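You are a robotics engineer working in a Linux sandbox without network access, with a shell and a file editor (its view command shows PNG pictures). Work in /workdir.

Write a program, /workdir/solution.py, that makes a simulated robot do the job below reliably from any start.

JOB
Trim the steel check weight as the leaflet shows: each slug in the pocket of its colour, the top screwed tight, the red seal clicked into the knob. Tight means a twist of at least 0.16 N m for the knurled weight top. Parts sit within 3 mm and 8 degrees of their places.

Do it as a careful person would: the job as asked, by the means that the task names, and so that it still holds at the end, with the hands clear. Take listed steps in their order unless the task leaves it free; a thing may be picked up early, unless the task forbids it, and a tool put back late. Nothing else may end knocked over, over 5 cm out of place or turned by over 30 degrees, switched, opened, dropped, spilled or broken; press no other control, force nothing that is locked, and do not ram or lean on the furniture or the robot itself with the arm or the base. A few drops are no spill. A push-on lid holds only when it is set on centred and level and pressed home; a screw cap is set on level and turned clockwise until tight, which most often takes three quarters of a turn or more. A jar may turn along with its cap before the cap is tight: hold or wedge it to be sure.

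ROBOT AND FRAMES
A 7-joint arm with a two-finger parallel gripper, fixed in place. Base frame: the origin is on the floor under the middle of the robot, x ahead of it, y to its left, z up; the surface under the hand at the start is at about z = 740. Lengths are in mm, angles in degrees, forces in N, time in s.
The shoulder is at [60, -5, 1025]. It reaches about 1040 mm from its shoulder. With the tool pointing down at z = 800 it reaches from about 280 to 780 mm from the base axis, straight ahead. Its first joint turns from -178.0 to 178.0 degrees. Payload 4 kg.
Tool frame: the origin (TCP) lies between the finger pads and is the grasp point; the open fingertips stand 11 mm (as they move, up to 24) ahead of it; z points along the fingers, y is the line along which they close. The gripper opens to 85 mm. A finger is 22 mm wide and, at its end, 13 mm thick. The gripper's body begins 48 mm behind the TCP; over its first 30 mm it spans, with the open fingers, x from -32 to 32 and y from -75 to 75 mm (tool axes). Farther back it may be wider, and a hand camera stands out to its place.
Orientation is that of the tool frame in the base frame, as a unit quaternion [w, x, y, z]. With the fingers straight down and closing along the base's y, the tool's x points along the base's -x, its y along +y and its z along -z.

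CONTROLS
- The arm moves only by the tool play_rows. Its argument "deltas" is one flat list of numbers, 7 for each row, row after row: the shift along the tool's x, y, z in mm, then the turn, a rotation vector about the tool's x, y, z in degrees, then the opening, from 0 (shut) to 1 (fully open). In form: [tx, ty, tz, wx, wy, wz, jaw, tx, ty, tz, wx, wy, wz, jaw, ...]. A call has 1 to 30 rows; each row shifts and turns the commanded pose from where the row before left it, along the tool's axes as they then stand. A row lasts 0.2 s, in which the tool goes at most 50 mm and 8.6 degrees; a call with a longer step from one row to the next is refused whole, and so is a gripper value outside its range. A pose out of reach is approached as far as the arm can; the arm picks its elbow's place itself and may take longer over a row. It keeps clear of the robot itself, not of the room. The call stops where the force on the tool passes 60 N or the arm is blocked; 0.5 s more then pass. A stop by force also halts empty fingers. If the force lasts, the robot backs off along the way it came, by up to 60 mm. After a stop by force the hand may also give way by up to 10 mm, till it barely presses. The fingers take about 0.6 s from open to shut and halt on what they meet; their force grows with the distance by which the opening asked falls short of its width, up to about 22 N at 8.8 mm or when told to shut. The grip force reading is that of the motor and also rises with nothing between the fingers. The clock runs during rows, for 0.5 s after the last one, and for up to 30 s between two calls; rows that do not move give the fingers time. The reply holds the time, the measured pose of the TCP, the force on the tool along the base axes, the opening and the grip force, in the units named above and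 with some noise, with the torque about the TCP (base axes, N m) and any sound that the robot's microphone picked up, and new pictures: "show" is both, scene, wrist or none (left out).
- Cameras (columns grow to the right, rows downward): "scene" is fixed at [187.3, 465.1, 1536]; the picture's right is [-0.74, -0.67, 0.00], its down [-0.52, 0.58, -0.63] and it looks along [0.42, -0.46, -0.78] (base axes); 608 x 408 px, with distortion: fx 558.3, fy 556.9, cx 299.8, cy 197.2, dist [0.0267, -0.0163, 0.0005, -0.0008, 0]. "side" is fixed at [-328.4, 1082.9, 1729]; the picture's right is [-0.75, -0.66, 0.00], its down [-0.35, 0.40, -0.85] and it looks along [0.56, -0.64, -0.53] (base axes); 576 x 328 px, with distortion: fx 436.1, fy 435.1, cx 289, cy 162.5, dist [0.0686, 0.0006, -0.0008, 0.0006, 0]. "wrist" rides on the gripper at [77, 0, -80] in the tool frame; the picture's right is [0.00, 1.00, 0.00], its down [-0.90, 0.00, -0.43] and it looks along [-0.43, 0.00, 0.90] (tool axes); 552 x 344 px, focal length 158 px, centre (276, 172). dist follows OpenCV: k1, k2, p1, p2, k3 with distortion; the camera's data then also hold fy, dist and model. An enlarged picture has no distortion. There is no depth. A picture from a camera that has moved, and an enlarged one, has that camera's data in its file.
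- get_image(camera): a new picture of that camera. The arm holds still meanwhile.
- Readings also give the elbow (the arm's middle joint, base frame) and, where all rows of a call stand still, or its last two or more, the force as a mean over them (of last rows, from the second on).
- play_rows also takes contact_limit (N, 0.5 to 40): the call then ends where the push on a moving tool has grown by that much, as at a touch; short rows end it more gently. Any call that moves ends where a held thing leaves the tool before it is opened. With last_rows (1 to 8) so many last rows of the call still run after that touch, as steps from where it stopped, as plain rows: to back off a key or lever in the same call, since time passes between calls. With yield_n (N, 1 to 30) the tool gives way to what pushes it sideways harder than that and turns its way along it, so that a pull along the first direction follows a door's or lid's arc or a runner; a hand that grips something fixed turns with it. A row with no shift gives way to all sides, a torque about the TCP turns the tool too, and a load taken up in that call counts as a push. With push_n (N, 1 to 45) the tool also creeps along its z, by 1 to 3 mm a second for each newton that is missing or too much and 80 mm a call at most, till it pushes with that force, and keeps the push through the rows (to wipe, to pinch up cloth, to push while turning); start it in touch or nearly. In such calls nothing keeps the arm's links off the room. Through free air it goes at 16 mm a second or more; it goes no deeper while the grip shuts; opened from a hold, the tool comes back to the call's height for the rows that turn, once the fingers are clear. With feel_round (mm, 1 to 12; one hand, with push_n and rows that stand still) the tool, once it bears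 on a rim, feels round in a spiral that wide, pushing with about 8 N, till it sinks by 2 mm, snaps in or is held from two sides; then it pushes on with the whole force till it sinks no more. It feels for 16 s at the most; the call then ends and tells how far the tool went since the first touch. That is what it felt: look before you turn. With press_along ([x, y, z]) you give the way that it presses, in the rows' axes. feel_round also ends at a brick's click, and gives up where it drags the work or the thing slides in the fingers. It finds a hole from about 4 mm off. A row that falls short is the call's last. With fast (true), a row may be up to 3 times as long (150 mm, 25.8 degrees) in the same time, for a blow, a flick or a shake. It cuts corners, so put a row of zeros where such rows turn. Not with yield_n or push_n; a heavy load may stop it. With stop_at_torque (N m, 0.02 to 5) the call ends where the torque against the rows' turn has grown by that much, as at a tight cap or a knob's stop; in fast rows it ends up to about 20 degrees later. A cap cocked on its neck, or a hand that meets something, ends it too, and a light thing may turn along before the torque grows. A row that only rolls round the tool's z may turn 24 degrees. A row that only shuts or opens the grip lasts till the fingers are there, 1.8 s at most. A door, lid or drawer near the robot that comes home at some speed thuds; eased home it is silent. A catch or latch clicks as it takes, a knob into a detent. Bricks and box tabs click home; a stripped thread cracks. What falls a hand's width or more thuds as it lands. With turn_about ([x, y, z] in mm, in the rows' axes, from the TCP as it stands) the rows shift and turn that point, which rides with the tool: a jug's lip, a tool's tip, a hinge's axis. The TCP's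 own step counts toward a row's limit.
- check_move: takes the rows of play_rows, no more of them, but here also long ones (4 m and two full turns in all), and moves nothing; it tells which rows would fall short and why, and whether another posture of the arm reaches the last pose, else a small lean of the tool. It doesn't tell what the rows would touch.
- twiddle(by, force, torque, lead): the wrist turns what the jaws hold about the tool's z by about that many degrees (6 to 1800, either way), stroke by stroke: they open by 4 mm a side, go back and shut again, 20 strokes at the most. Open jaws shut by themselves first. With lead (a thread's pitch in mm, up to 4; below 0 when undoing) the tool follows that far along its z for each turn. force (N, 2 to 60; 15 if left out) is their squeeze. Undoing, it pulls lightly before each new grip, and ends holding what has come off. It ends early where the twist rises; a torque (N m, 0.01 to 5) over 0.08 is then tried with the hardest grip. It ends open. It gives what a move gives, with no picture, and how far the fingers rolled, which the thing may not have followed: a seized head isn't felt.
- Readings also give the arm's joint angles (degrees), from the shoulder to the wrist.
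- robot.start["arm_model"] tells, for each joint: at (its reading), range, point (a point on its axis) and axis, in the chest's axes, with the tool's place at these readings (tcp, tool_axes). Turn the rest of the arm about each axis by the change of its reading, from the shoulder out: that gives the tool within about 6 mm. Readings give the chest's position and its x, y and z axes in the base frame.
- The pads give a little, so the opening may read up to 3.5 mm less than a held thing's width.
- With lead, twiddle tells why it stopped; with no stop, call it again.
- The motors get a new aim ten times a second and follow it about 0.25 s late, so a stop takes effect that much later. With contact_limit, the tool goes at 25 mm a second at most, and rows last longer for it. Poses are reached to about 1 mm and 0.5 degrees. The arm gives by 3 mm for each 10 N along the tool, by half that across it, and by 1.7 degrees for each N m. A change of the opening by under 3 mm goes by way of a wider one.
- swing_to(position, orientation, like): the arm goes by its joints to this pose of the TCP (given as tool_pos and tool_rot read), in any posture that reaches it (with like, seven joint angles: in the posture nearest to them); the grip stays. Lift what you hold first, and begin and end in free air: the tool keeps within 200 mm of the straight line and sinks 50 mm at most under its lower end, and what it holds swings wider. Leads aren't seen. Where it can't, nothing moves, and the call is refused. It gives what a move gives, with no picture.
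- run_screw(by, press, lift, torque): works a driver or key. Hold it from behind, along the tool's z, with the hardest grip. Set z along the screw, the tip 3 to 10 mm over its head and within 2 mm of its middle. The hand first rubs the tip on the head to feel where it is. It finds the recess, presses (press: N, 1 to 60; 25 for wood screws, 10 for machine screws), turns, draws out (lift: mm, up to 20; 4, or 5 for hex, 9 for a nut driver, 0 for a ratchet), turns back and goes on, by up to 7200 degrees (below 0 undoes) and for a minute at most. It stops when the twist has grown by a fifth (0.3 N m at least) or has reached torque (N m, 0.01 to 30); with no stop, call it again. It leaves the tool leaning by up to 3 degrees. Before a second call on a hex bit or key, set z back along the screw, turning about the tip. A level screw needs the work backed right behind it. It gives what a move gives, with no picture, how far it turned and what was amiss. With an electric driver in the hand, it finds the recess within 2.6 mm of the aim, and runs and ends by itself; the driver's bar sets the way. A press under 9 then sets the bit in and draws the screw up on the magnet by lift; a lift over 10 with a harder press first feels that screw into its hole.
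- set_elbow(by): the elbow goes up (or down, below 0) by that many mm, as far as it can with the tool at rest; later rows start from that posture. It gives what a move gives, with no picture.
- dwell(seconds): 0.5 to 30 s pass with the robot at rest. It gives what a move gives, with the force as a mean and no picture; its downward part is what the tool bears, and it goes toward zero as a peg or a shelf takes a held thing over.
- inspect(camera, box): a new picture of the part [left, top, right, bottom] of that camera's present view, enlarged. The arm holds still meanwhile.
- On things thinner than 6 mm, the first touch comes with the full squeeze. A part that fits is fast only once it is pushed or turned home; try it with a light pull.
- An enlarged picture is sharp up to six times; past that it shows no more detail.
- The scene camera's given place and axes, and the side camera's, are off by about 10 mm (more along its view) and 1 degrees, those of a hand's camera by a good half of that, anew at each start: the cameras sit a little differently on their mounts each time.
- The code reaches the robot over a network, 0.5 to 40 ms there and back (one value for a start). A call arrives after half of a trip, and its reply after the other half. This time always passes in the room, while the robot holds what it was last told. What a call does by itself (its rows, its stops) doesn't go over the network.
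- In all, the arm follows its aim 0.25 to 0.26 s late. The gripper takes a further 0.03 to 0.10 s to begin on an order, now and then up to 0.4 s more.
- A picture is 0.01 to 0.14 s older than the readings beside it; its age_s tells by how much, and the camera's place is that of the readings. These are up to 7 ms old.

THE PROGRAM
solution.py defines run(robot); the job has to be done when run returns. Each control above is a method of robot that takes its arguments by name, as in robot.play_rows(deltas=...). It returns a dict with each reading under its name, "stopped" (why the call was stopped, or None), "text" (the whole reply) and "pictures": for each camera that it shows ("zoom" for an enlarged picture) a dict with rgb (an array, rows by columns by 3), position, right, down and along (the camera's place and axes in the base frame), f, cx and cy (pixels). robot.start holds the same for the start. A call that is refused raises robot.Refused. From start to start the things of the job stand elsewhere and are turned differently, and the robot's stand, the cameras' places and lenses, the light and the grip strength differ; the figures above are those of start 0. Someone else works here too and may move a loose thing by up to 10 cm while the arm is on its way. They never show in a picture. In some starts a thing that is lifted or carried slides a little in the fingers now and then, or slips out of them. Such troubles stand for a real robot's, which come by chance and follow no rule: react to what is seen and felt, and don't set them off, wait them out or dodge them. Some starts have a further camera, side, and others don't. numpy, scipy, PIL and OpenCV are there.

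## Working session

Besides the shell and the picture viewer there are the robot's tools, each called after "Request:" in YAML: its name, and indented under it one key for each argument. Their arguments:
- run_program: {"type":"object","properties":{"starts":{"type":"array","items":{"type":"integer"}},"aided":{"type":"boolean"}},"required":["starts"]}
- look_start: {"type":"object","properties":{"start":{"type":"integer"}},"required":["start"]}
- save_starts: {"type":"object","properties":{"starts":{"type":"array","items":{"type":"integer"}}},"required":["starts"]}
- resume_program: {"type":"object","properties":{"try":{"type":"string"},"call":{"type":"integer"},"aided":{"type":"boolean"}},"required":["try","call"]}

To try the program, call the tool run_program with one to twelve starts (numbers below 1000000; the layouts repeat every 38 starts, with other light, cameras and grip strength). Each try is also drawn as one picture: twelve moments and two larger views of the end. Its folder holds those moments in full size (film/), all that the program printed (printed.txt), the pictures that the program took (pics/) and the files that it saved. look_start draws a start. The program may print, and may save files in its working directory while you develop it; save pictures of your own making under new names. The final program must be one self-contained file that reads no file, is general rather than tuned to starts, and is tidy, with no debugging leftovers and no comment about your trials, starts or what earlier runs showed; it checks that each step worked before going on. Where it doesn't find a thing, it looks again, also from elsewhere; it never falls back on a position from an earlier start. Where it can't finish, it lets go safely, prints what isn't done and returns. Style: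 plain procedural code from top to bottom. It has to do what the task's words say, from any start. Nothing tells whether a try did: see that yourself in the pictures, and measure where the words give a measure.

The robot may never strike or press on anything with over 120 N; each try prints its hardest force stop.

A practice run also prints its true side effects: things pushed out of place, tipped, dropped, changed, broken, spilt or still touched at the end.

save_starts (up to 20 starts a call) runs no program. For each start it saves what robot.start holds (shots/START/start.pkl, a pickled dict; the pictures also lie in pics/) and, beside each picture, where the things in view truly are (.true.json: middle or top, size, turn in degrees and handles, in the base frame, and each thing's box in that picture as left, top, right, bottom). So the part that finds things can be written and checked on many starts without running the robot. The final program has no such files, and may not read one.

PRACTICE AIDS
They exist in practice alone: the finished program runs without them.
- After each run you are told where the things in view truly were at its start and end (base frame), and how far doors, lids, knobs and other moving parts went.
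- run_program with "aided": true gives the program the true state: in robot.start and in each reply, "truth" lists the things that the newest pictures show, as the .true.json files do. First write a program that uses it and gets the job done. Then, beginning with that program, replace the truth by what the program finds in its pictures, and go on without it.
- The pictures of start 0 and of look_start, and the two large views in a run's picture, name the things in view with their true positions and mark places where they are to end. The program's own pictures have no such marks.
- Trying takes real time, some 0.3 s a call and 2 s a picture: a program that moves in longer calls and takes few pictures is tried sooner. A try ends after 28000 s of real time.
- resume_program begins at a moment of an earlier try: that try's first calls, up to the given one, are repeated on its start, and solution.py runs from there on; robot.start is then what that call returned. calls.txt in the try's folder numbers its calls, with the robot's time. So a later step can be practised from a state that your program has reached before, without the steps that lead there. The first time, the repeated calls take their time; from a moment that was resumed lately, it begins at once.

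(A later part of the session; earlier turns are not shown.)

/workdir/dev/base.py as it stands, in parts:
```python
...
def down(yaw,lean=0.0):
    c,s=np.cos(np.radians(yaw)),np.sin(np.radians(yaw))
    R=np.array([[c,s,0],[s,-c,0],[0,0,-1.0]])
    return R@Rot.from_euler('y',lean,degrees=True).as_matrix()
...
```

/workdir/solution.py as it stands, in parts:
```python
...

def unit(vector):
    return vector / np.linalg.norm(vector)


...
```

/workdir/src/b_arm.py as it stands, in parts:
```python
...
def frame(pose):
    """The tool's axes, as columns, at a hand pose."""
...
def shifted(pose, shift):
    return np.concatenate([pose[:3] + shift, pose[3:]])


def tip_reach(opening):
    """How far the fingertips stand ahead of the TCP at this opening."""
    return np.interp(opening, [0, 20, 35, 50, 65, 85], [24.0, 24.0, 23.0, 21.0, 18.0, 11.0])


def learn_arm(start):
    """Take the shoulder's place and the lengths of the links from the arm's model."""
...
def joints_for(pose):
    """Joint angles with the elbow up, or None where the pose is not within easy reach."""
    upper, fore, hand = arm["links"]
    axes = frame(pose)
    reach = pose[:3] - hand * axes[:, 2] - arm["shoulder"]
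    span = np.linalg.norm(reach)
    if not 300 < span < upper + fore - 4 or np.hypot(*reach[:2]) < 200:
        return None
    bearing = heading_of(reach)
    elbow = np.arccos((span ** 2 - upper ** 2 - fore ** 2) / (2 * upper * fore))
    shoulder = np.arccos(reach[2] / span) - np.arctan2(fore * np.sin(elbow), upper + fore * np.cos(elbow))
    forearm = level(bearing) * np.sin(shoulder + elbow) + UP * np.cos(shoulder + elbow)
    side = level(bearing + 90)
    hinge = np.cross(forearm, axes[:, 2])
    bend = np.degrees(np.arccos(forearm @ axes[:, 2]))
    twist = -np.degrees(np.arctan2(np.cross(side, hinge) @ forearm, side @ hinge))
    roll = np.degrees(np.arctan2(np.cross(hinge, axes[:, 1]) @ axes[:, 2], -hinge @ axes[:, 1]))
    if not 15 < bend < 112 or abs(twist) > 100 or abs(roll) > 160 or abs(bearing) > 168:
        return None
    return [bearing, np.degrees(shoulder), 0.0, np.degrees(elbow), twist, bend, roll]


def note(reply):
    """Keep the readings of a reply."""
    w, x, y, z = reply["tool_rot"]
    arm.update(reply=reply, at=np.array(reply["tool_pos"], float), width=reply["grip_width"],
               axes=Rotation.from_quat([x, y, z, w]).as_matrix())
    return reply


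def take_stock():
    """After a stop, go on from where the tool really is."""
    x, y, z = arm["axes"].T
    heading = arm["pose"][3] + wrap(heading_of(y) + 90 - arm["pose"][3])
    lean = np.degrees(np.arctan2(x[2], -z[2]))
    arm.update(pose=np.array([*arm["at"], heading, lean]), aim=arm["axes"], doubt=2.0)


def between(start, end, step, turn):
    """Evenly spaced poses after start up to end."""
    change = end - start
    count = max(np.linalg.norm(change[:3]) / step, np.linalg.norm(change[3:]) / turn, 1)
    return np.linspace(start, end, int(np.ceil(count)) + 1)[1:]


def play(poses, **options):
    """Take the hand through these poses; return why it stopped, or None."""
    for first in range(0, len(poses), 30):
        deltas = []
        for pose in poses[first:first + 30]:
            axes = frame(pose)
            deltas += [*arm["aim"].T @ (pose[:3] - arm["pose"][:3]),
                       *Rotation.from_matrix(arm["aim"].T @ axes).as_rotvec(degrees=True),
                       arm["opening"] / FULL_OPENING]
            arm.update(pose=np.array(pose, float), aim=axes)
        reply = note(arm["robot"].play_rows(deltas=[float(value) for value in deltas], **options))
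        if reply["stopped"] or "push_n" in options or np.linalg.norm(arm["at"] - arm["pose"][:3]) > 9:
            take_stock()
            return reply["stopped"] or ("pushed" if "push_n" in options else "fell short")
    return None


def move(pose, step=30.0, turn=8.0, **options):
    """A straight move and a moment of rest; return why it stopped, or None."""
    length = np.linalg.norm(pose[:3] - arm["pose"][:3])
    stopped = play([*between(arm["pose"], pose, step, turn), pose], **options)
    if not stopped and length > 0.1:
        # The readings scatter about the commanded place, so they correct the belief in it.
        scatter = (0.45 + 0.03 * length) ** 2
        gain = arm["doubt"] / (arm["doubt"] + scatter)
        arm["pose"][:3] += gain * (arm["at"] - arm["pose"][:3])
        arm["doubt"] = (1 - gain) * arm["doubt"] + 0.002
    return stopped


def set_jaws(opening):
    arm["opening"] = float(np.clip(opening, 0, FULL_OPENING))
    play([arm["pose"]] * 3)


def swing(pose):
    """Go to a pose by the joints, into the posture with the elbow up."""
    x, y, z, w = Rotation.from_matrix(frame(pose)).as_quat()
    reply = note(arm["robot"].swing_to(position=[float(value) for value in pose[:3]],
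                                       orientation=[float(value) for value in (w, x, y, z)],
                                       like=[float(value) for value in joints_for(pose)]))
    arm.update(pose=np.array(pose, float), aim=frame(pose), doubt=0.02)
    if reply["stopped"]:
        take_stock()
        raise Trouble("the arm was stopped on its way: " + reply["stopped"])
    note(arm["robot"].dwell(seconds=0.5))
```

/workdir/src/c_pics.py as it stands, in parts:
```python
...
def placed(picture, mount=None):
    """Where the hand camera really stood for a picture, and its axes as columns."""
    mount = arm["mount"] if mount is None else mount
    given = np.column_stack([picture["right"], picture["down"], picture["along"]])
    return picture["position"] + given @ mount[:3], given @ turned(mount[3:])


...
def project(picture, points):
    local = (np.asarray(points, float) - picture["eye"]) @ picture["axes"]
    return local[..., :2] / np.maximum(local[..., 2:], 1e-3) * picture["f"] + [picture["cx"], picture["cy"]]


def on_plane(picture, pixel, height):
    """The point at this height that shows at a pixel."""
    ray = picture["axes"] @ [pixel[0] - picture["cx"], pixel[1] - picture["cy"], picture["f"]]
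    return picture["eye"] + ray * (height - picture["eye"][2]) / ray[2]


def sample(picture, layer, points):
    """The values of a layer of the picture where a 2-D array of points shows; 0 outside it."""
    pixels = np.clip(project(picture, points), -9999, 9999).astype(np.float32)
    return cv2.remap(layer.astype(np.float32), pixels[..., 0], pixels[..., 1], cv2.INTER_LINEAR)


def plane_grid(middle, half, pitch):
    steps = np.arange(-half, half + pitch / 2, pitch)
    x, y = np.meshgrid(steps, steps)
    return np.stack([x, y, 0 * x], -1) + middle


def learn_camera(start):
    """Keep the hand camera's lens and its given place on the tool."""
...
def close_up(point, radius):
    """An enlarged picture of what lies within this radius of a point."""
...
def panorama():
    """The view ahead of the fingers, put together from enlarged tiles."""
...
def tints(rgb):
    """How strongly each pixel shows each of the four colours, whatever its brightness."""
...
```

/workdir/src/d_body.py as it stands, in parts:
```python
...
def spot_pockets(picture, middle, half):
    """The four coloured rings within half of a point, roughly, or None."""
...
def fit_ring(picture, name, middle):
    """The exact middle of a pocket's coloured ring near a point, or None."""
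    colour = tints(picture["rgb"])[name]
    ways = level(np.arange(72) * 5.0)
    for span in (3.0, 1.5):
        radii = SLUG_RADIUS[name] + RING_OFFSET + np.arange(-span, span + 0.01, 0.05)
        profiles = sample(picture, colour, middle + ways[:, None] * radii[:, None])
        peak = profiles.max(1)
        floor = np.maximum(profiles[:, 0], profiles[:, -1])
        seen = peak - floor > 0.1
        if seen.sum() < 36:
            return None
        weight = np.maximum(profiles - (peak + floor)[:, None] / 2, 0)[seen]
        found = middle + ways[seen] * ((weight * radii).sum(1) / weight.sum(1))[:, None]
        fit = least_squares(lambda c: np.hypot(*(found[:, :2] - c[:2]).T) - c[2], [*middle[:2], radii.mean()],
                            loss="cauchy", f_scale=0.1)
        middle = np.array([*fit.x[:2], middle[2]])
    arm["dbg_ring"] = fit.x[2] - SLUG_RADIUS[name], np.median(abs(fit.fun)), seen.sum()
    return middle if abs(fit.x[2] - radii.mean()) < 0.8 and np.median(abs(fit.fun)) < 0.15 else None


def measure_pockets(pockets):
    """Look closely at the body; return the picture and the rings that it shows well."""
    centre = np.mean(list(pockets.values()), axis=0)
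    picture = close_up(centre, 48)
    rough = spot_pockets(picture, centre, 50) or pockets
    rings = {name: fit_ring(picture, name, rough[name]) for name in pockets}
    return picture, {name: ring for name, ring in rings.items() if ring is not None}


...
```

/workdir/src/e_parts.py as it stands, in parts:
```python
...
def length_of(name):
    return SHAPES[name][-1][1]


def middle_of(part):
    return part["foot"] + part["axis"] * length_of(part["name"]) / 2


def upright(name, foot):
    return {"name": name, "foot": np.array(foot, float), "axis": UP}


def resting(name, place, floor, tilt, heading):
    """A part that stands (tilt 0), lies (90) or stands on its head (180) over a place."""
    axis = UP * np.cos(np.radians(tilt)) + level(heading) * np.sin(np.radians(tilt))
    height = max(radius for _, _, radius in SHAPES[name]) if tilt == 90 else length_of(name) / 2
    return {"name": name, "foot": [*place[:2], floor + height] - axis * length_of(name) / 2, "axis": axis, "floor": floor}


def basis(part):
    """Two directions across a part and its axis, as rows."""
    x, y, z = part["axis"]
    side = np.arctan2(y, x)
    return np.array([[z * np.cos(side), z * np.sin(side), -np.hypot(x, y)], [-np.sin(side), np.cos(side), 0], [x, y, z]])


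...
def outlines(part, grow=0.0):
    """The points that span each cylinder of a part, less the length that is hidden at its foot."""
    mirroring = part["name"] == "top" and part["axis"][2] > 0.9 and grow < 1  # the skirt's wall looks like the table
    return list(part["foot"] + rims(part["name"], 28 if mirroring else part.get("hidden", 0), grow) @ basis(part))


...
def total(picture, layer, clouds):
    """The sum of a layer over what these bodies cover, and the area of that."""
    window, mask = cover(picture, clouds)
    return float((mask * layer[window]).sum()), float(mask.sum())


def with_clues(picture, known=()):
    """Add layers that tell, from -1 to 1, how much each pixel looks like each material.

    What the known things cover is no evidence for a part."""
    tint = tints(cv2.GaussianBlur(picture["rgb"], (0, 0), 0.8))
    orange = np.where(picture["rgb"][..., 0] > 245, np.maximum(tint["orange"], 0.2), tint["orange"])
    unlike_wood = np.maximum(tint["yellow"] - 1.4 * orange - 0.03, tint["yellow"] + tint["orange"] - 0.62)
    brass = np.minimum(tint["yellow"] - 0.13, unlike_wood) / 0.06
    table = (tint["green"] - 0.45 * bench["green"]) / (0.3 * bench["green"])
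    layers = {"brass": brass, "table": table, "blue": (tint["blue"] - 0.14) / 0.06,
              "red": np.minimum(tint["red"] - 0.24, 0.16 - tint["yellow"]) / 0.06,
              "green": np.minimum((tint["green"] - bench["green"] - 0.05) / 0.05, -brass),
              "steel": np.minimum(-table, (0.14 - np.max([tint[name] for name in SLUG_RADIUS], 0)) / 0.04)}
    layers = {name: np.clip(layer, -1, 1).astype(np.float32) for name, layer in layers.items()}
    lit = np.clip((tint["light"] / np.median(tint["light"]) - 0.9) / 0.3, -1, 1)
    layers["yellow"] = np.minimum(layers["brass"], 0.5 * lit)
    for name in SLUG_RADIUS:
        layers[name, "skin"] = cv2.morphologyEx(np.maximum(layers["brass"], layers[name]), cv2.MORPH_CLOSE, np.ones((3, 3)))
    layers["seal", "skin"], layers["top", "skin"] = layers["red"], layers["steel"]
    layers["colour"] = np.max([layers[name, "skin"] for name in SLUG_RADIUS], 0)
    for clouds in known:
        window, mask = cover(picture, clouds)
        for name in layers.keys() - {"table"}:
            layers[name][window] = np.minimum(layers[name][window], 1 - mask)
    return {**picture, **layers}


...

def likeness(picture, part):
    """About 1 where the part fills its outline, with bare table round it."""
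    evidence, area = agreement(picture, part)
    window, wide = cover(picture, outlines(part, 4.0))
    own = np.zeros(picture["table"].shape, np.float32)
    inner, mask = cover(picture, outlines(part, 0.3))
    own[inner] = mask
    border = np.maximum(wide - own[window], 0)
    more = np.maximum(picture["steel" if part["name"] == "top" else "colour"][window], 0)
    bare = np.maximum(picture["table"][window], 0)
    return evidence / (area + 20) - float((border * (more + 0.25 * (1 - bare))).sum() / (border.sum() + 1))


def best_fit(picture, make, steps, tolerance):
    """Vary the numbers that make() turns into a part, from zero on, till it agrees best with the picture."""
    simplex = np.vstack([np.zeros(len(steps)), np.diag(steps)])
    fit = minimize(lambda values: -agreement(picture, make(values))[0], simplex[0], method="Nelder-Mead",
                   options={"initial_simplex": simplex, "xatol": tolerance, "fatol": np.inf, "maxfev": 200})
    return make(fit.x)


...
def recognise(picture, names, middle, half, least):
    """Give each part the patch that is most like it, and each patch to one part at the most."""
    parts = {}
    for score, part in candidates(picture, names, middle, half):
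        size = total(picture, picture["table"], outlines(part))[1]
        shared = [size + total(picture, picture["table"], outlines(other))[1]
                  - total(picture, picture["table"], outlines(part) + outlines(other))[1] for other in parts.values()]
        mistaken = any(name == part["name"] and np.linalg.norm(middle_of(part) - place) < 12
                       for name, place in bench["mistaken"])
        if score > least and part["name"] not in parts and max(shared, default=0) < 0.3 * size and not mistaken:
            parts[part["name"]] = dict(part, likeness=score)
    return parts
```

Request:
run_program:
  starts: [5,10]
  aided: true

```text
start 5: the program ran to its end; ended at 62 s after 34 calls; force stops 0; side effects: none; picture: runs/014_start5/film.png
truly, at the start (base frame, mm): red tipped slug middle [433.0, 529.0, 754.0], turned 105.0 degrees; blue tipped slug middle [592.0, 393.0, 754.0], turned 61.0 degrees; green tipped slug middle [317.0, 384.0, 754.0], turned -144.0 degrees; yellow tipped slug middle [470.0, 569.0, 754.0], turned 50.0 degrees; knurled weight top middle [590.0, 473.0, 768.0], turned 174.0 degrees; red seal middle [320.0, 466.0, 748.0], turned -17.0 degrees; check weight body middle [410.0, 435.0, 788.0], turned 0.0 degrees
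truly, at the end (base frame, mm): red tipped slug middle [433.0, 529.0, 754.0], turned 105.0 degrees; blue tipped slug middle [592.0, 393.0, 754.0], turned 61.0 degrees; green tipped slug middle [317.0, 384.0, 754.0], turned -144.0 degrees; yellow tipped slug middle [470.0, 569.0, 754.0], turned 50.0 degrees; knurled weight top middle [590.0, 473.0, 768.0], turned 174.0 degrees; red seal middle [320.0, 466.0, 748.0], turned -17.0 degrees; red plug middle [920.0, 65.0, 747.0], turned -180.0 degrees

start 10: the program ran to its end; ended at 62 s after 34 calls; force stops 0; side effects: none; picture: runs/014_start10/film.png
truly, at the start (base frame, mm): red tipped slug middle [688.0, 162.0, 754.0], turned -162.0 degrees; blue tipped slug middle [635.0, 394.0, 754.0], turned 36.0 degrees; green tipped slug middle [474.0, 173.0, 754.0], turned -121.0 degrees; yellow tipped slug middle [500.0, 400.0, 754.0], turned 110.0 degrees; knurled weight top middle [514.0, -34.0, 768.0], turned -2.0 degrees; red seal middle [459.0, 234.0, 748.0], turned -65.0 degrees; check weight body middle [585.0, 140.0, 788.0], turned -90.0 degrees
truly, at the end (base frame, mm): red tipped slug middle [688.0, 162.0, 754.0], turned -162.0 degrees; blue tipped slug middle [635.0, 394.0, 754.0], turned 36.0 degrees; green tipped slug middle [474.0, 173.0, 754.0], turned -121.0 degrees; yellow tipped slug middle [500.0, 400.0, 754.0], turned 110.0 degrees; knurled weight top middle [514.0, -34.0, 768.0], turned -2.0 degrees; red seal middle [459.0, 234.0, 748.0], turned -65.0 degrees; power bank middle [775.0, -200.0, 748.0], turned -78.0 degrees; check weight body middle [585.0, 140.0, 788.0], turned -90.0 degrees; check weight leaflet middle [867.0, 124.0, 873.0], turned -88.0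 degrees; torch middle [965.0, -200.0, 762.0], turned -18.0 degrees
```

```bash
cd /workdir; paste runs/014_start5/log.txt runs/014_start10/log.txt | sed "s/{'contact_limit': 5}/C/g; s/{}/ /g"
```

```text
[0.  0.3 0.1] [-0.13  0.18  0.1 ]	[0.  0.3 0.1] [ 0.26 -0.06 -0.2 ]
  334 [-1.1 -0.2  0.1] [-0.22 -0.06  0.13]  	  334 [1.5 0.6 0.7] [-0.14  0.08 -0.09]  
   30 [-0.6  1.6 -1.2] [-0.11 -0.03  0.13]  	   30 [ 0.   0.5 -0.4] [-0.11 -0.03 -0.2 ]  
    1 [-0.1  1.7 -1. ] [-0.11 -0.03  0.02]  	    1 [-1.   0.6  0. ] [-0.11 -0.03 -0.2 ]  
    1 [-0.3  0.7  0.1] [-0.11 -0.03  0.02]  	    1 [ 0.1  0.1 -0.1] [-0.11 -0.03 -0.2 ]  
   10 [ 0.1  0.9 -0.7] [-0.11 -0.03  0.02]  	   10 [ 0.1  0.4 -0.1] [-0.11 -0.03 -0.2 ]  
   10 [-0.8  0.1 -0.4] [-0.11 -0.03  0.02] C	   10 [0.  0.2 0.8] [-0.11 -0.03 -0.2 ] C
   10 [0.1 0.3 0.4] [-0.11 -0.03  0.02] C	   10 [ 1.  -0.4 -1.1] [-0.11 -0.03 -0.2 ] C
   10 [-0.3  0.3 -0.9] [-0.11 -0.03  0.02] C	   10 [-0.4  0.2 -1.7] [-0.11 -0.03 -0.2 ] C
	
  478 [-0.5 -2.1 -0.7] [ 0.16  0.04 -0.1 ]  	  478 [-0.7  1.9 -1.4] [ 0.  0. -0.]  
   30 [-0.8 -1.2 -0.4] [ 0.06  0.1  -0.  ]  	   30 [-0.2  1.9 -2.1] [0.  0.  0.1]  
    1 [-0.3 -1.1 -0.5] [ 0.06  0.1  -0.  ]  	    1 [-0.8  1.  -2.1] [-0.06 -0.1   0.1 ]  
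    1 [-0.5 -0.7 -0.5] [ 0.06  0.1  -0.  ]  	    1 [-0.4  1.4 -2.3] [-0.06 -0.1   0.1 ]  
   10 [-0.7 -0.6  1. ] [ 0.1  -0.06 -0.  ]  	   10 [-0.1  1.3 -2.2] [-0.06 -0.1   0.1 ]  
   10 [-0.8 -0.4  0.8] [ 0.06  0.1  -0.  ] C	   10 [-0.5 -0.6 -1.3] [0.  0.  0.1] C
   10 [-0.5 -0.1 -0.7] [ 0.1  -0.06 -0.  ] C	   10 [ 0.4 -0.8 -0.2] [0.  0.  0.1] C
   10 [-0.2  0.1 -0.8] [ 0.06  0.1  -0.  ] C	   10 [ 0.7  0.1 -1.2] [0.  0.  0.1] C
	
  476 [ 0.1  0.4 -0.7] [ 0.27  0.08 -0.02]  	  476 [-0.7 -0.5  1.5] [0.1  0.17 0.33]  
   30 [ 0.3  0.6 -0.1] [-0.12 -0.07  0.13]  	   30 [-1.   0.1 -0.9] [0.17 0.28 0.18]  
    1 [ 0.6 -0.6 -1. ] [-0.13 -0.05  0.04]  	    1 [ 0.1  0.4 -0.7] [0.1  0.19 0.17]  
    1 [ 0.6 -0.2  0.1] [-0.13 -0.05  0.04]  	    1 [ 0.4  0.1 -0.7] [0.1  0.19 0.17]  
   10 [0.1 0.6 0.2] [-0.13 -0.05  0.04]  	   10 [ 0.4  0.  -0.1] [0.1  0.19 0.17]  
   10 [ 0.5  0.5 -0.5] [-0.13 -0.05  0.04] C	   10 [-0.4 -0.7  0.3] [0.1  0.19 0.17] C
   10 [0.7 0.2 0.1] [-0.04 -0.11 -0.05] C	   10 [ 1.4  0.5 -0.6] [0.1  0.19 0.17] C
   10 [ 0.2  0.1 -1. ] [-0.13 -0.05  0.04] C	   10 [-0.1 -0.2 -0.9] [0.1  0.19 0.17] C
	
  478 [-0.1  0.1 -0.4] [ 0.06  0.1  -0.  ]  	  478 [-0.3  0.   0.8] [ 0.1  -0.06 -0.  ]  
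   30 [-0.8 -0.6 -0.3] [ 0.06  0.1  -0.  ]  	   30 [-0.2 -0.7 -0.6] [ 0.1  -0.06  0.1 ]  
    1 [-1.4  0.3 -0.5] [-0.1   0.06 -0.  ]  	    1 [-0.5 -0.2 -0.7] [ 0.1  -0.06  0.1 ]  
    1 [ 0.1  0.6 -0.4] [-0.1   0.06  0.1 ]  	    1 [ 0.5 -0.6 -0.6] [ 0.1  -0.06  0.1 ]  
   10 [-0.5  1.  -0.8] [0.06 0.1  0.1 ]  	   10 [-0.3 -1.  -0.1] [ 0.1  -0.06  0.1 ]  
   10 [ 0.3  1.1 -0.1] [ 0.06  0.1  -0.  ] C	   10 [ 0.7 -0.5 -0.9] [ 0.1  -0.06  0.1 ] C
   10 [ 0.8  1.3 -0.2] [0.  0.  0.1] C	   10 [ 0.4 -0.1 -0.4] [ 0.1  -0.06  0.1 ] C
   10 [ 0.5  0.  -0.8] [ 0.06  0.1  -0.  ] C	   10 [ 1.6 -0.2 -1.5] [ 0.1  -0.06  0.1 ] C
	
```

```bash
cd /workdir; cat > src/a_head.py <<'EOF'
"""Trim the steel check weight: slugs into their pockets, top screwed tight, seal clicked in.

Lengths are in mm, angles in degrees. A hand pose is [x, y, z, heading, lean]: the heading is
that of the camera's side of the hand, and a positive lean tips the fingers towards it.
A part is a dict with its name, the middle of its foot and its axis from foot to head.
"""
from functools import lru_cache
from itertools import product

import cv2
import numpy as np
from scipy.optimize import least_squares, minimize
from scipy.spatial.transform import Rotation

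UP = np.array([0.0, 0.0, 1.0])
CIRCLE = np.array([[np.cos(angle), np.sin(angle), 0.0] for angle in np.arange(24) * np.pi / 12])

# Every part is a stack of cylinders along its axis: (from, to, radius).
SLUG_RADIUS = {"red": 9.5, "green": 8.0, "blue": 6.5, "yellow": 5.5}
SHAPES = {name: [(0, 28, radius)] for name, radius in SLUG_RADIUS.items()}
SHAPES["top"] = [(0, 30, 36), (30, 42, 11), (42, 56, 18)]
SHAPES["seal"] = [(0, 7, 4), (7, 17, 8)]
SHAPES["body"] = [(0, 82, 45), (82, 96, 30)]
LOOSE = [*SLUG_RADIUS, "top", "seal"]  # in the leaflet's order
GRIP_DEPTH = {**dict.fromkeys(SLUG_RADIUS, 10.0), "top": 13.0, "seal": 8.0}
SEAT_DEPTH = {**dict.fromkeys(SLUG_RADIUS, 16.0), "top": 7.0, "seal": 7.0}

TABLE_GUESS = 740.0
BODY_HEIGHT = 96.0
KNOB_HEIGHT = 140.0  # above the table, with the top screwed home
POCKET_CIRCLE = 17.68
RING_OFFSET = 1.75  # from a slug's radius to that of the coloured ring round its pocket
KNOB_HOLE_RADIUS = 4.95  # at the outer edge of its chamfer
THREAD_PITCH = 1.5
TWIST = 0.26  # N m, with a margin over the 0.16 that counts as tight
RACK_HEIGHT = 15.0
LEAFLET_WIDTH, LEAFLET_HEIGHT, LEAFLET_DEPTH = 420.0, 270.0, 260.0
WORK_RADIUS = 430.0  # round the body

FULL_OPENING = 85.0
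JAW_PLAY = 9.0  # how much wider than a part the fingers open
STANDOFF = 45.0

arm = {}
bench = {}


class Trouble(Exception):
    """A step did not work out; the message says what was seen or felt."""


def unit(vector):
    return vector / np.linalg.norm(vector)


def level(heading):
    """Horizontal unit vector(s) with this heading."""
    angle = np.radians(heading)
    return np.stack([np.cos(angle), np.sin(angle), 0 * angle], -1)


def heading_of(vector):
    return np.degrees(np.arctan2(vector[1], vector[0]))


def wrap(angle):
    return (angle + 180.0) % 360.0 - 180.0


def turned(rotation_vector):
    return Rotation.from_rotvec(rotation_vector, degrees=True).as_matrix()


EOF
python3 - <<'EOF'
s=open('src/b_arm.py').read()
s=s.replace('''def tip_reach(''','''def backed(pose, distance):
    """The pose this far back along the fingers."""
    return shifted(pose, -distance * frame(pose)[:, 2])


def outward(point):
    """The heading from the shoulder to a point."""
    return heading_of(point[:3] - arm["shoulder"])


def hand_pose(point, heading, lean):
    """A pose whose heading is counted so that the wrist does not wind up."""
    return np.array([*point, outward(point) + wrap(heading - outward(point)), lean])


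def tip_reach(''')
s=s.replace("if not 300 < span < upper + fore - 4 or np.hypot(*reach[:2]) < 200:","if not 290 < span < upper + fore - 5 or np.hypot(*reach[:2]) < 200:")
s=s.replace("if not 15 < bend < 112","if not 12 < bend < 112")
a=s.index('def take_stock'); b=s.index('def between')
s=s[:a]+'''def take_stock():
    """After a stop, go on from where the tool really is."""
    x, y, z = arm["axes"].T
    arm.update(pose=hand_pose(arm["at"], heading_of(y) + 90, np.degrees(np.arctan2(x[2], -z[2]))), aim=arm["axes"])


'''+s[b:]
a=s.index('def play('); b=s.index('def swing')
s=s[:a]+'''def play(poses, **options):
    """Take the hand through these poses; return why it stopped, or None."""
    for first in range(0, len(poses), 30):
        deltas = []
        for pose in poses[first:first + 30]:
            axes = frame(pose)
            deltas += [*arm["aim"].T @ (pose[:3] - arm["pose"][:3]),
                       *Rotation.from_matrix(arm["aim"].T @ axes).as_rotvec(degrees=True),
                       arm["opening"] / FULL_OPENING]
            arm.update(pose=np.array(pose, float), aim=axes)
        reply = note(arm["robot"].play_rows(deltas=[float(value) for value in deltas], **options))
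        short = "push_n" not in options and np.linalg.norm(arm["at"] - arm["pose"][:3]) > 12
        if reply["stopped"] or short or "push_n" in options:
            take_stock()
        if arm["held"] and arm["width"] < arm["held"]["width"] - 4:
            name, arm["held"] = arm["held"]["name"], None
            raise Trouble(f"the {label(name)} has left the fingers")
        if reply["stopped"] or short:
            return reply["stopped"] or "the arm fell short"
    return None


def move(pose, step=25.0, turn=8.0, **options):
    """A straight move and a moment of rest; return why it stopped, or None."""
    stopped = play([*between(arm["pose"], pose, step, turn), pose], **options)
    # Part of the miss at the end of one move is still there at the end of the next.
    arm["pose"][:3] += 0.5 * (arm["at"] - arm["pose"][:3])
    return stopped


def settle(pose, tolerance):
    """Move to a pose in free air and correct till the readings show the hand there."""
    for _ in range(6):
        stopped = move(pose)
        if stopped:
            raise Trouble(stopped)
        miss = arm["at"] - pose[:3]
        if np.hypot(*miss[:2]) < tolerance and abs(miss[2]) < 2 * tolerance:
            return


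def feel_to(pose, force):
    """Move slowly towards a pose; return whether something stopped the hand."""
    return move(pose, step=3.0, contact_limit=force) is not None


def set_jaws(opening):
    arm["opening"] = float(np.clip(opening, 0, FULL_OPENING))
    play([arm["pose"]] * 4)


'''+s[b:]
s=s.replace(", aim=frame(pose), doubt=0.02)",", aim=frame(pose))")
open('src/b_arm.py','w').write(s)

s=open('src/a_head.py').read()
s=s.replace('''def unit(vector):''','''def label(name):
    return name + " slug" if name in SLUG_RADIUS else name


def unit(vector):''')
open('src/a_head.py','w').write(s)

s=open('src/c_pics.py').read()
s=s.replace("layer.astype(np.float32), pixels","np.asarray(layer, np.float32), pixels")
open('src/c_pics.py','w').write(s)

s=open('src/d_body.py').read()
s=s.replace('''    arm["dbg_ring"] = fit.x[2] - SLUG_RADIUS[name], np.median(abs(fit.fun)), seen.sum()\n''','')
a=s.index('def measure_pockets')
s=s[:a]+'''def find_knob_hole(picture, guess, half):
    """The middle of the hole in the knob, within half of a point and at its height, or None."""
    shade = np.log(cv2.GaussianBlur(picture["rgb"], (0, 0), 0.7).mean(-1) + 10).astype(np.float32)
    grid = plane_grid(guess, half, 0.15)
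    steps = [sample(picture, shade, grid + way * (KNOB_HOLE_RADIUS + 0.3))
             - sample(picture, shade, grid + way * (KNOB_HOLE_RADIUS - 0.3)) for way in CIRCLE]
    edge = np.tanh(np.abs(steps) / 0.4).mean(0)
    return grid[edge > 0.97 * edge.max()].mean(0) if edge.max() > 0.45 else None


def calibrate(pockets):
    """See the rings from several sides; solve for their places and for the camera's mount and colour cast."""
    centre = np.mean(list(pockets.values()), axis=0)
    ahead = outward(centre)
    sightings, steel = [], []
    for turn, lean, distance, back, aside in ((0, 15, 170, 30, 110), (0, 15, 170, 30, -110), (-55, 25, 80, 20, 0),
                                              (-110, 0, 65, 20, 0), (0, 5, 50, 80, 0), (110, 0, 65, 20, 0),
                                              (55, 25, 80, 20, 0), (0, 0, 50, 20, 0)):
        pose = backed(hand_pose(centre - back * level(ahead) + aside * level(ahead + 90), ahead + turn, lean), distance)
        if joints_for(pose) is None:
            continue
        travel(pose)
        picture = close_up(centre, 50)
        rough = spot_pockets(picture, centre, 55)
        for index, name in enumerate(rough or ()):
            ring = fit_ring(picture, name, rough[name])
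            if ring is not None:
                sightings.append((picture, index, project(picture, ring)))
        if rough:
            steel += list(sample(picture, picture["rgb"], plane_grid(np.mean(list(rough.values()), 0), 4, 1)).reshape(-1, 3))
    if len(sightings) < 18:
        raise Trouble("the pockets could not be seen from enough sides")

    def misses(unknown):
        result = []
        for picture, index, pixel in sightings:
            eye, axes = placed(picture, unknown[:6])
            seen = on_plane(dict(picture, eye=eye, axes=axes), pixel, unknown[8])
            result += list((seen - unknown[6:9] - POCKET_CIRCLE * level(unknown[9 + index]))[:2])
        return np.concatenate([result, 0.01 * unknown[:3], 0.1 * unknown[3:6]])

    guess = [*arm["mount"], *centre, *[heading_of(pocket - centre) for pocket in pockets.values()]]
    fit = least_squares(misses, guess, loss="soft_l1", f_scale=0.3)
    if np.median(abs(fit.fun)) > 0.4:
        raise Trouble("the views of the pockets do not agree")
    arm["mount"] = fit.x[:6]
    steel = np.array([colour for colour in steel if 20 < colour.min() and colour.max() < 240])
    if len(steel):
        arm["balance"] = np.median(steel.mean(1, keepdims=True) / steel, axis=0)
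    return {name: fit.x[6:9] + POCKET_CIRCLE * level(angle) for name, angle in zip(pockets, fit.x[9:])}


def keep_body(pockets):
    """Note where the body stands, with all that has been fitted to it."""
    foot = np.mean(list(pockets.values()), axis=0) - BODY_HEIGHT * UP
    bench.update(pockets=pockets, table=foot[2])
    bench["parts"]["body"] = upright("body", foot)


def find_body():
    """Look round for the body, beginning where the scene camera points, and measure it."""
    scene = arm["robot"].start["pictures"]["scene"]
    ahead = heading_of(scene["position"] + scene["along"] * (TABLE_GUESS - scene["position"][2]) / scene["along"][2])
    for turn, radius in ((0, 520), (0, 440), (25, 560), (-25, 560), (60, 520), (-60, 520)):
        pose = hand_pose(radius * level(ahead + turn) + (TABLE_GUESS + 340) * UP, ahead + turn, 15)
        if joints_for(pose) is None:
            continue
        swing(pose)
        picture = panorama()
        pockets = spot_pockets(picture, np.array([*picture["eye"][:2], TABLE_GUESS + BODY_HEIGHT]), 400)
        if pockets:
            keep_body(pockets)
            try:
                keep_body(calibrate(pockets))
                return
            except Trouble as trouble:
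                print("Looking for the body again:", trouble)
                travel(within_reach(np.array([*arm["pose"][:2], TABLE_GUESS + 330, *arm["pose"][3:]])))
    raise Trouble("the weight's body was not found")


'''
open('src/d_body.py','w').write(s)

s=open('src/e_parts.py').read()
a=s.index('def with_clues'); b=s.index('def likeness')
s=s[:a]+'''def with_clues(picture):
    """Add layers that tell, from -1 to 1, how much each pixel looks like each material and part."""
    tint = tints(cv2.GaussianBlur(picture["rgb"], (0, 0), 0.8))
    orange = np.where(picture["rgb"][..., 0] > 245, np.maximum(tint["orange"], 0.2), tint["orange"])
    unlike_wood = np.maximum(tint["yellow"] - 1.4 * orange - 0.03, tint["yellow"] + tint["orange"] - 0.62)
    brass = np.minimum(tint["yellow"] - 0.13, unlike_wood) / 0.06
    table = (tint["green"] - 0.45 * bench["green"]) / (0.3 * bench["green"])
    layers = {"brass": brass, "table": table, "blue": (tint["blue"] - 0.14) / 0.06,
              "red": np.minimum(tint["red"] - 0.24, 0.16 - tint["yellow"]) / 0.06,
              "green": np.minimum((tint["green"] - bench["green"] - 0.05) / 0.05, -brass),
              "steel": np.minimum(-table, (0.14 - np.max([tint[name] for name in SLUG_RADIUS], 0)) / 0.04)}
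    layers = {name: np.clip(layer, -1, 1).astype(np.float32) for name, layer in layers.items()}

    # What the fitted parts, the leaflets and the fingers cover is no evidence for a loose part.
    fitted = {name: outlines(bench["parts"][name], 1.0) for name in bench["fitted"]}
    sheets = [[corners] for corners in bench["leaflets"]]
    fingers = [[corners] for corners in finger_corners()]
    for names, things in ((["steel"], [*fitted.values(), *sheets, *fingers]),
                          (["brass", "red", "green", "blue"], [fitted[name] for name in fitted if name in SLUG_RADIUS] + sheets)):
        for window, mask in (cover(picture, clouds) for clouds in things):
            for name in names:
                layers[name][window] = np.minimum(layers[name][window], 1 - mask)

    lit = np.clip((tint["light"] / np.median(tint["light"]) - 0.9) / 0.3, -1, 1)
    layers["yellow"] = np.minimum(layers["brass"], 0.5 * lit)
    layers["colour"] = np.max([layers[name] for name in ("brass", "red", "green", "blue")], 0)
    for name in SLUG_RADIUS:
        either = cv2.morphologyEx(np.maximum(layers["brass"], layers[name]), cv2.MORPH_CLOSE, np.ones((3, 3)))
        stray = 0 if name == "yellow" else 1.5 * np.maximum(layers[name], 0)
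        layers[name, "wall"], layers[name, "end"] = either - stray, stray + 0.5 * layers[name]
    layers["seal", "wall"], layers["top", "wall"] = layers["red"], layers["steel"]
    return {**picture, **layers}


def agreement(picture, part):
    """The evidence in the picture for a part in this pose, and the area that it covers."""
    name = part["name"]
    evidence, area = total(picture, picture[name, "wall"], outlines(part))
    if name in SLUG_RADIUS and (picture["eye"] - part["foot"]) @ part["axis"] > length_of(name):
        paint = part["foot"] + (CIRCLE * (SLUG_RADIUS[name] - 1.2) + UP * length_of(name)) @ basis(part)
        evidence += total(picture, picture[name, "end"], [paint])[0]
    return evidence, area


'''+s[b:]
s+='\n\n'
open('src/e_parts.py','w').write(s)
EOF
cat > src/f_room.py <<'EOF'
# ---------------------------------------------------------------- keeping clear of things

def hand_boxes(opening, held=None):
    """The hand as boxes (lowest corner, highest corner) in the tool's axes, each mirrored in y; fingers first."""
    half, tip = opening / 2, tip_reach(opening)
    boxes = [[(-11, half, tip - 38), (11, half + 13, tip)], [(-15, half, -45), (15, half + 30, tip - 35)],
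             [(-15, 0, -100), (15, 75, -28)], [(-20, 0, -80), (20, 50, -20)], [(-36, 0, -130), (36, 45, -48)],
             [(-55, 0, -120), (-30, 20, -75)], [(30, 0, -115), (98, 16, -72)], [(30, 0, -175), (80, 46, -115)],
             [(-48, 0, -360), (48, 48, -130)]]
    if held:
        points = np.concatenate(outlines(held, 1.0))
        boxes.append([points.min(0) * [1, 0, 1], points.max(0)])
    return np.array(boxes, float)


def finger_corners():
    """The corners of the boxes of both fingers where they stand now."""
    return [arm["at"] + (np.array(list(product(*box.T))) * [1, side, 1]) @ arm["axes"].T
            for box in hand_boxes(arm["width"])[:2] for side in (1, -1)]


def lowest(pose, boxes):
    """The height of the lowest corner of each box."""
    return pose[2] + (boxes * frame(pose)[2]).min(1).sum(1)


def gap(pose, boxes, points):
    """The distance from the boxes to the nearest of these points, up to 25 mm."""
    local = (points - pose[:3]) @ frame(pose)
    local[:, 1] = abs(local[:, 1])
    near = local[((local > boxes[:, 0].min(0) - 25) & (local < boxes[:, 1].max(0) + 25)).all(1)][:, None]
    outside = np.maximum(np.maximum(boxes[:, 0] - near, near - boxes[:, 1]), 0)
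    return float(np.sqrt((outside ** 2).sum(-1).min(initial=625.0)))


@lru_cache(maxsize=None)
def own_surface(name):
    """Points all over a part, in its own axes."""
    points = []
    for start, end, radius in SHAPES[name]:
        pitch = 2.0 if radius < 20 else 3.0
        circles = [(along, radius) for along in np.arange(start, end, 2 * pitch)]
        for along, across in circles + list(product((start, end), np.arange(radius, 0, -pitch))):
            points.append(level(np.linspace(0, 360, int(2 * np.pi * across / pitch) + 2)) * across + UP * along)
    return np.concatenate(points)


def surface(part):
    return part["foot"] + own_surface(part["name"]) @ basis(part)


def obstacles(without=None):
    """Points on the known parts and on the leaflets."""
    clouds = [surface(part) for name, part in bench["parts"].items() if name != without]
    for corners in bench["leaflets"]:
        for low, high in ((0, 1), (2, 1)):
            clouds.append(np.linspace(*np.linspace(corners[low::3], corners[high::3], 26).swapaxes(0, 1), 36).reshape(-1, 3))
    return np.concatenate(clouds)


def find_leaflets(picture):
    """The corners of the tent-shaped leaflets behind the body, found by their long front edges."""
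    body = bench["parts"]["body"]["foot"]
    depths, sides = np.arange(90, 520, 4.0), np.arange(-900, 901, 4.0)
    runs = {}
    for heading in outward(body) + np.arange(-75, 76, 1.5):
        grid = body + depths[:, None, None] * level(heading) + sides[:, None] * level(heading + 90)
        bare, paper = (sample(picture, picture[name], grid) > 0 for name in ("table", "steel"))
        edge = bare[:-20] & paper[2:-18] & paper[10:-10] & paper[20:]
        runs[heading] = cv2.blur(edge.astype(np.float32), (int(LEAFLET_WIDTH / 4), 1))
    heading = max(runs, key=lambda heading: runs[heading][:, abs(sides) < 250].max())
    leaflets = []
    for stretch in (abs(sides) < 250, sides > 400, sides < -400):
        nearby = [other for other in runs if abs(other - heading) < 12]
        facing = max(nearby, key=lambda other: runs[other][:, stretch].max())
        run = runs[facing] * stretch
        depth, side = np.unravel_index(run.argmax(), run.shape)
        if run.max() > 0.35:
            front = body + (depths[depth] + 2) * level(facing) + sides[side] * level(facing + 90)
            leaflets.append(np.array([front + end * LEAFLET_WIDTH * level(facing + 90) + back * LEAFLET_DEPTH * level(facing)
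                                      + rise * LEAFLET_HEIGHT * UP
                                      for end in (-0.505, 0.505) for back, rise in ((0, 0), (0.5, 1), (1, 0))]))
    return leaflets


def chart(picture):
    """Note where the table is bare and where it holds something unknown."""
    known = np.zeros(picture["table"].shape, np.float32)
    things = [outlines(part, 6.0) for part in bench["parts"].values()]
    for clouds in things + [[corners] for corners in finger_corners() + bench["leaflets"]]:
        window, mask = cover(picture, clouds)
        known[window] = np.maximum(known[window], mask)
    table = sample(picture, cv2.GaussianBlur(picture["table"], (0, 0), 1.5) + 2, bench["cells"]) - 2
    hidden = sample(picture, known, bench["cells"]) > 0.5
    bench["bare"] |= table > -0.4
    bench["littered"] = (bench["littered"] | (table > -1.5)) & ~bench["bare"] & ~hidden


def litter_cost(poses, boxes):
    """How near the hand comes to unknown things on the table, which are taken to be low."""
    cells = bench["cells"][bench["littered"] & (np.linalg.norm(bench["cells"] - poses[0][:3], axis=-1) < 170)]
    return sum(weight * max(6 - min(gap(pose, boxes, cells + height * UP) for pose in poses), 0)
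               for height, weight in ((RACK_HEIGHT - 1, 4.0), (32, 1.0)))


def within_reach(pose):
    """The pose itself, or the nearest one on the line to the shoulder that the arm can reach."""
    for pull in (0, 15, 30, 50, -30, 80, -60, 120, 170, -110, 230, 300):
        nearer = shifted(pose, -pull * level(outward(pose)))
        if joints_for(nearer) is not None:
            return nearer
    return pose


def route(goal):
    """The lowest way up, across and down to a pose that keeps clear of everything known, or None."""
    start, points = arm["pose"], obstacles()
    boxes = hand_boxes(arm["held"]["width"] if arm["held"] else max(arm["opening"], arm["width"]), arm["held"])
    headroom = bench["table"] + (40 if arm["held"] else 62)

    def clear(poses, margin, floor):
        return all(joints_for(pose) is not None and lowest(pose, boxes).min() > floor
                   and gap(pose, boxes, points) >= margin for pose in poses)

    for height, upright_too in product(min(start[2], goal[2]) + np.array([0, 15, 30, 50, 75, 100, 130, 170, 220, 280, 340]),
                                       (False, True)):
        above = [np.array([*end[:2], max(end[2], height), *end[3:]]) for end in (start, goal)]
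        corners = [within_reach(pose) if pose[2] > end[2] else pose for pose, end in zip(above, (start, goal))]
        if upright_too:
            middle = (corners[0] + corners[1]) / 2
            corners.insert(1, within_reach(hand_pose(np.array([*middle[:2], max(middle[2], height)]), middle[3], 8)))
        across = [pose for ends in zip(corners, corners[1:]) for pose in between(*ends, 12, 6)]
        legs = [(start, corners[0]), (goal, corners[-1])]
        if clear([corners[0], *across], 14, headroom) and all(
                clear(between(end, corner, 10, 6), min(gap(end, boxes, points) - 1, 5), 0) for end, corner in legs):
            return corners
    return None


def travel(goal):
    """Go to a pose by a clear way."""
    corners = route(goal)
    if corners is None:
        raise Trouble("no clear way for the hand was found")
    ends = [arm["pose"], *corners, goal]
    poses = []
    for start, end in zip(ends, ends[1:]):
        if abs(end - start).max() > 0.01:
            poses += [*between(start, end, 22 if arm["held"] else 32, 8), end]
    stopped = play(poses) or move(goal)
    if stopped:
        raise Trouble(stopped)


# ---------------------------------------------------------------- looking for the parts

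def still_loose():
    return [name for name in LOOSE if name not in bench["fitted"] and name != (arm["held"] or {}).get("name")]


def survey(back, aside):
    """Look over the table from high above, this far behind the body and to the left of it."""
    body = bench["parts"]["body"]["foot"]
    ahead = outward(body)
    point = body - back * level(ahead) + aside * level(ahead + 90) + 310 * UP
    travel(within_reach(hand_pose(point, ahead, 20)))
    picture = panorama()
    if "cells" not in bench:
        bench["green"] = np.percentile(sample(picture, tints(picture["rgb"])["green"], plane_grid(body, 200, 4)), 70)
        bench["leaflets"] = find_leaflets(with_clues(picture))
        bench["cells"] = plane_grid(body, WORK_RADIUS + 60, 4)
        bench["bare"], bench["littered"] = np.zeros((2, *bench["cells"].shape[:2]), bool)
    picture = with_clues(picture)
    found = recognise(picture, still_loose(), body + 14 * UP, WORK_RADIUS, 0.35)
    for name, part in found.items():
        if part["likeness"] > min(bench["parts"].get(name, {}).get("likeness", 0), 0.7):
            bench["parts"][name] = part
    chart(picture)


def search(name):
    """Look from one place after another till a part shows clearly; else take the best of what showed."""
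    for back, aside in ((110, 0), (110, 210), (110, -210), (250, 0), (20, 330), (20, -330), (0, 0)):
        try:
            survey(back, aside)
        except Trouble as trouble:
            print("One view of the table was left out:", trouble)
        if bench["parts"].get(name, {}).get("likeness", 0) > 0.6:
            break
    if name not in bench["parts"]:
        raise Trouble(f"the {label(name)} was not found")
    return bench["parts"][name]


def examine(part):
    """Look closely at the place of a part; return whether it is still about there."""
    name, middle = part["name"], middle_of(part)
    picture = with_clues(close_up(middle, 72 if name == "top" else 48))
    kin = [other for other in still_loose() if (other == "top") == (name == "top")]
    found = recognise(picture, kin, middle, 70, 0.4)
    bench["parts"].pop(name)
    bench["parts"].update({other: seen for other, seen in found.items() if other == name or seen["likeness"] > 0.7})
    if name not in found:
        bench["mistaken"].append((name, middle))
    return name in found


EOF
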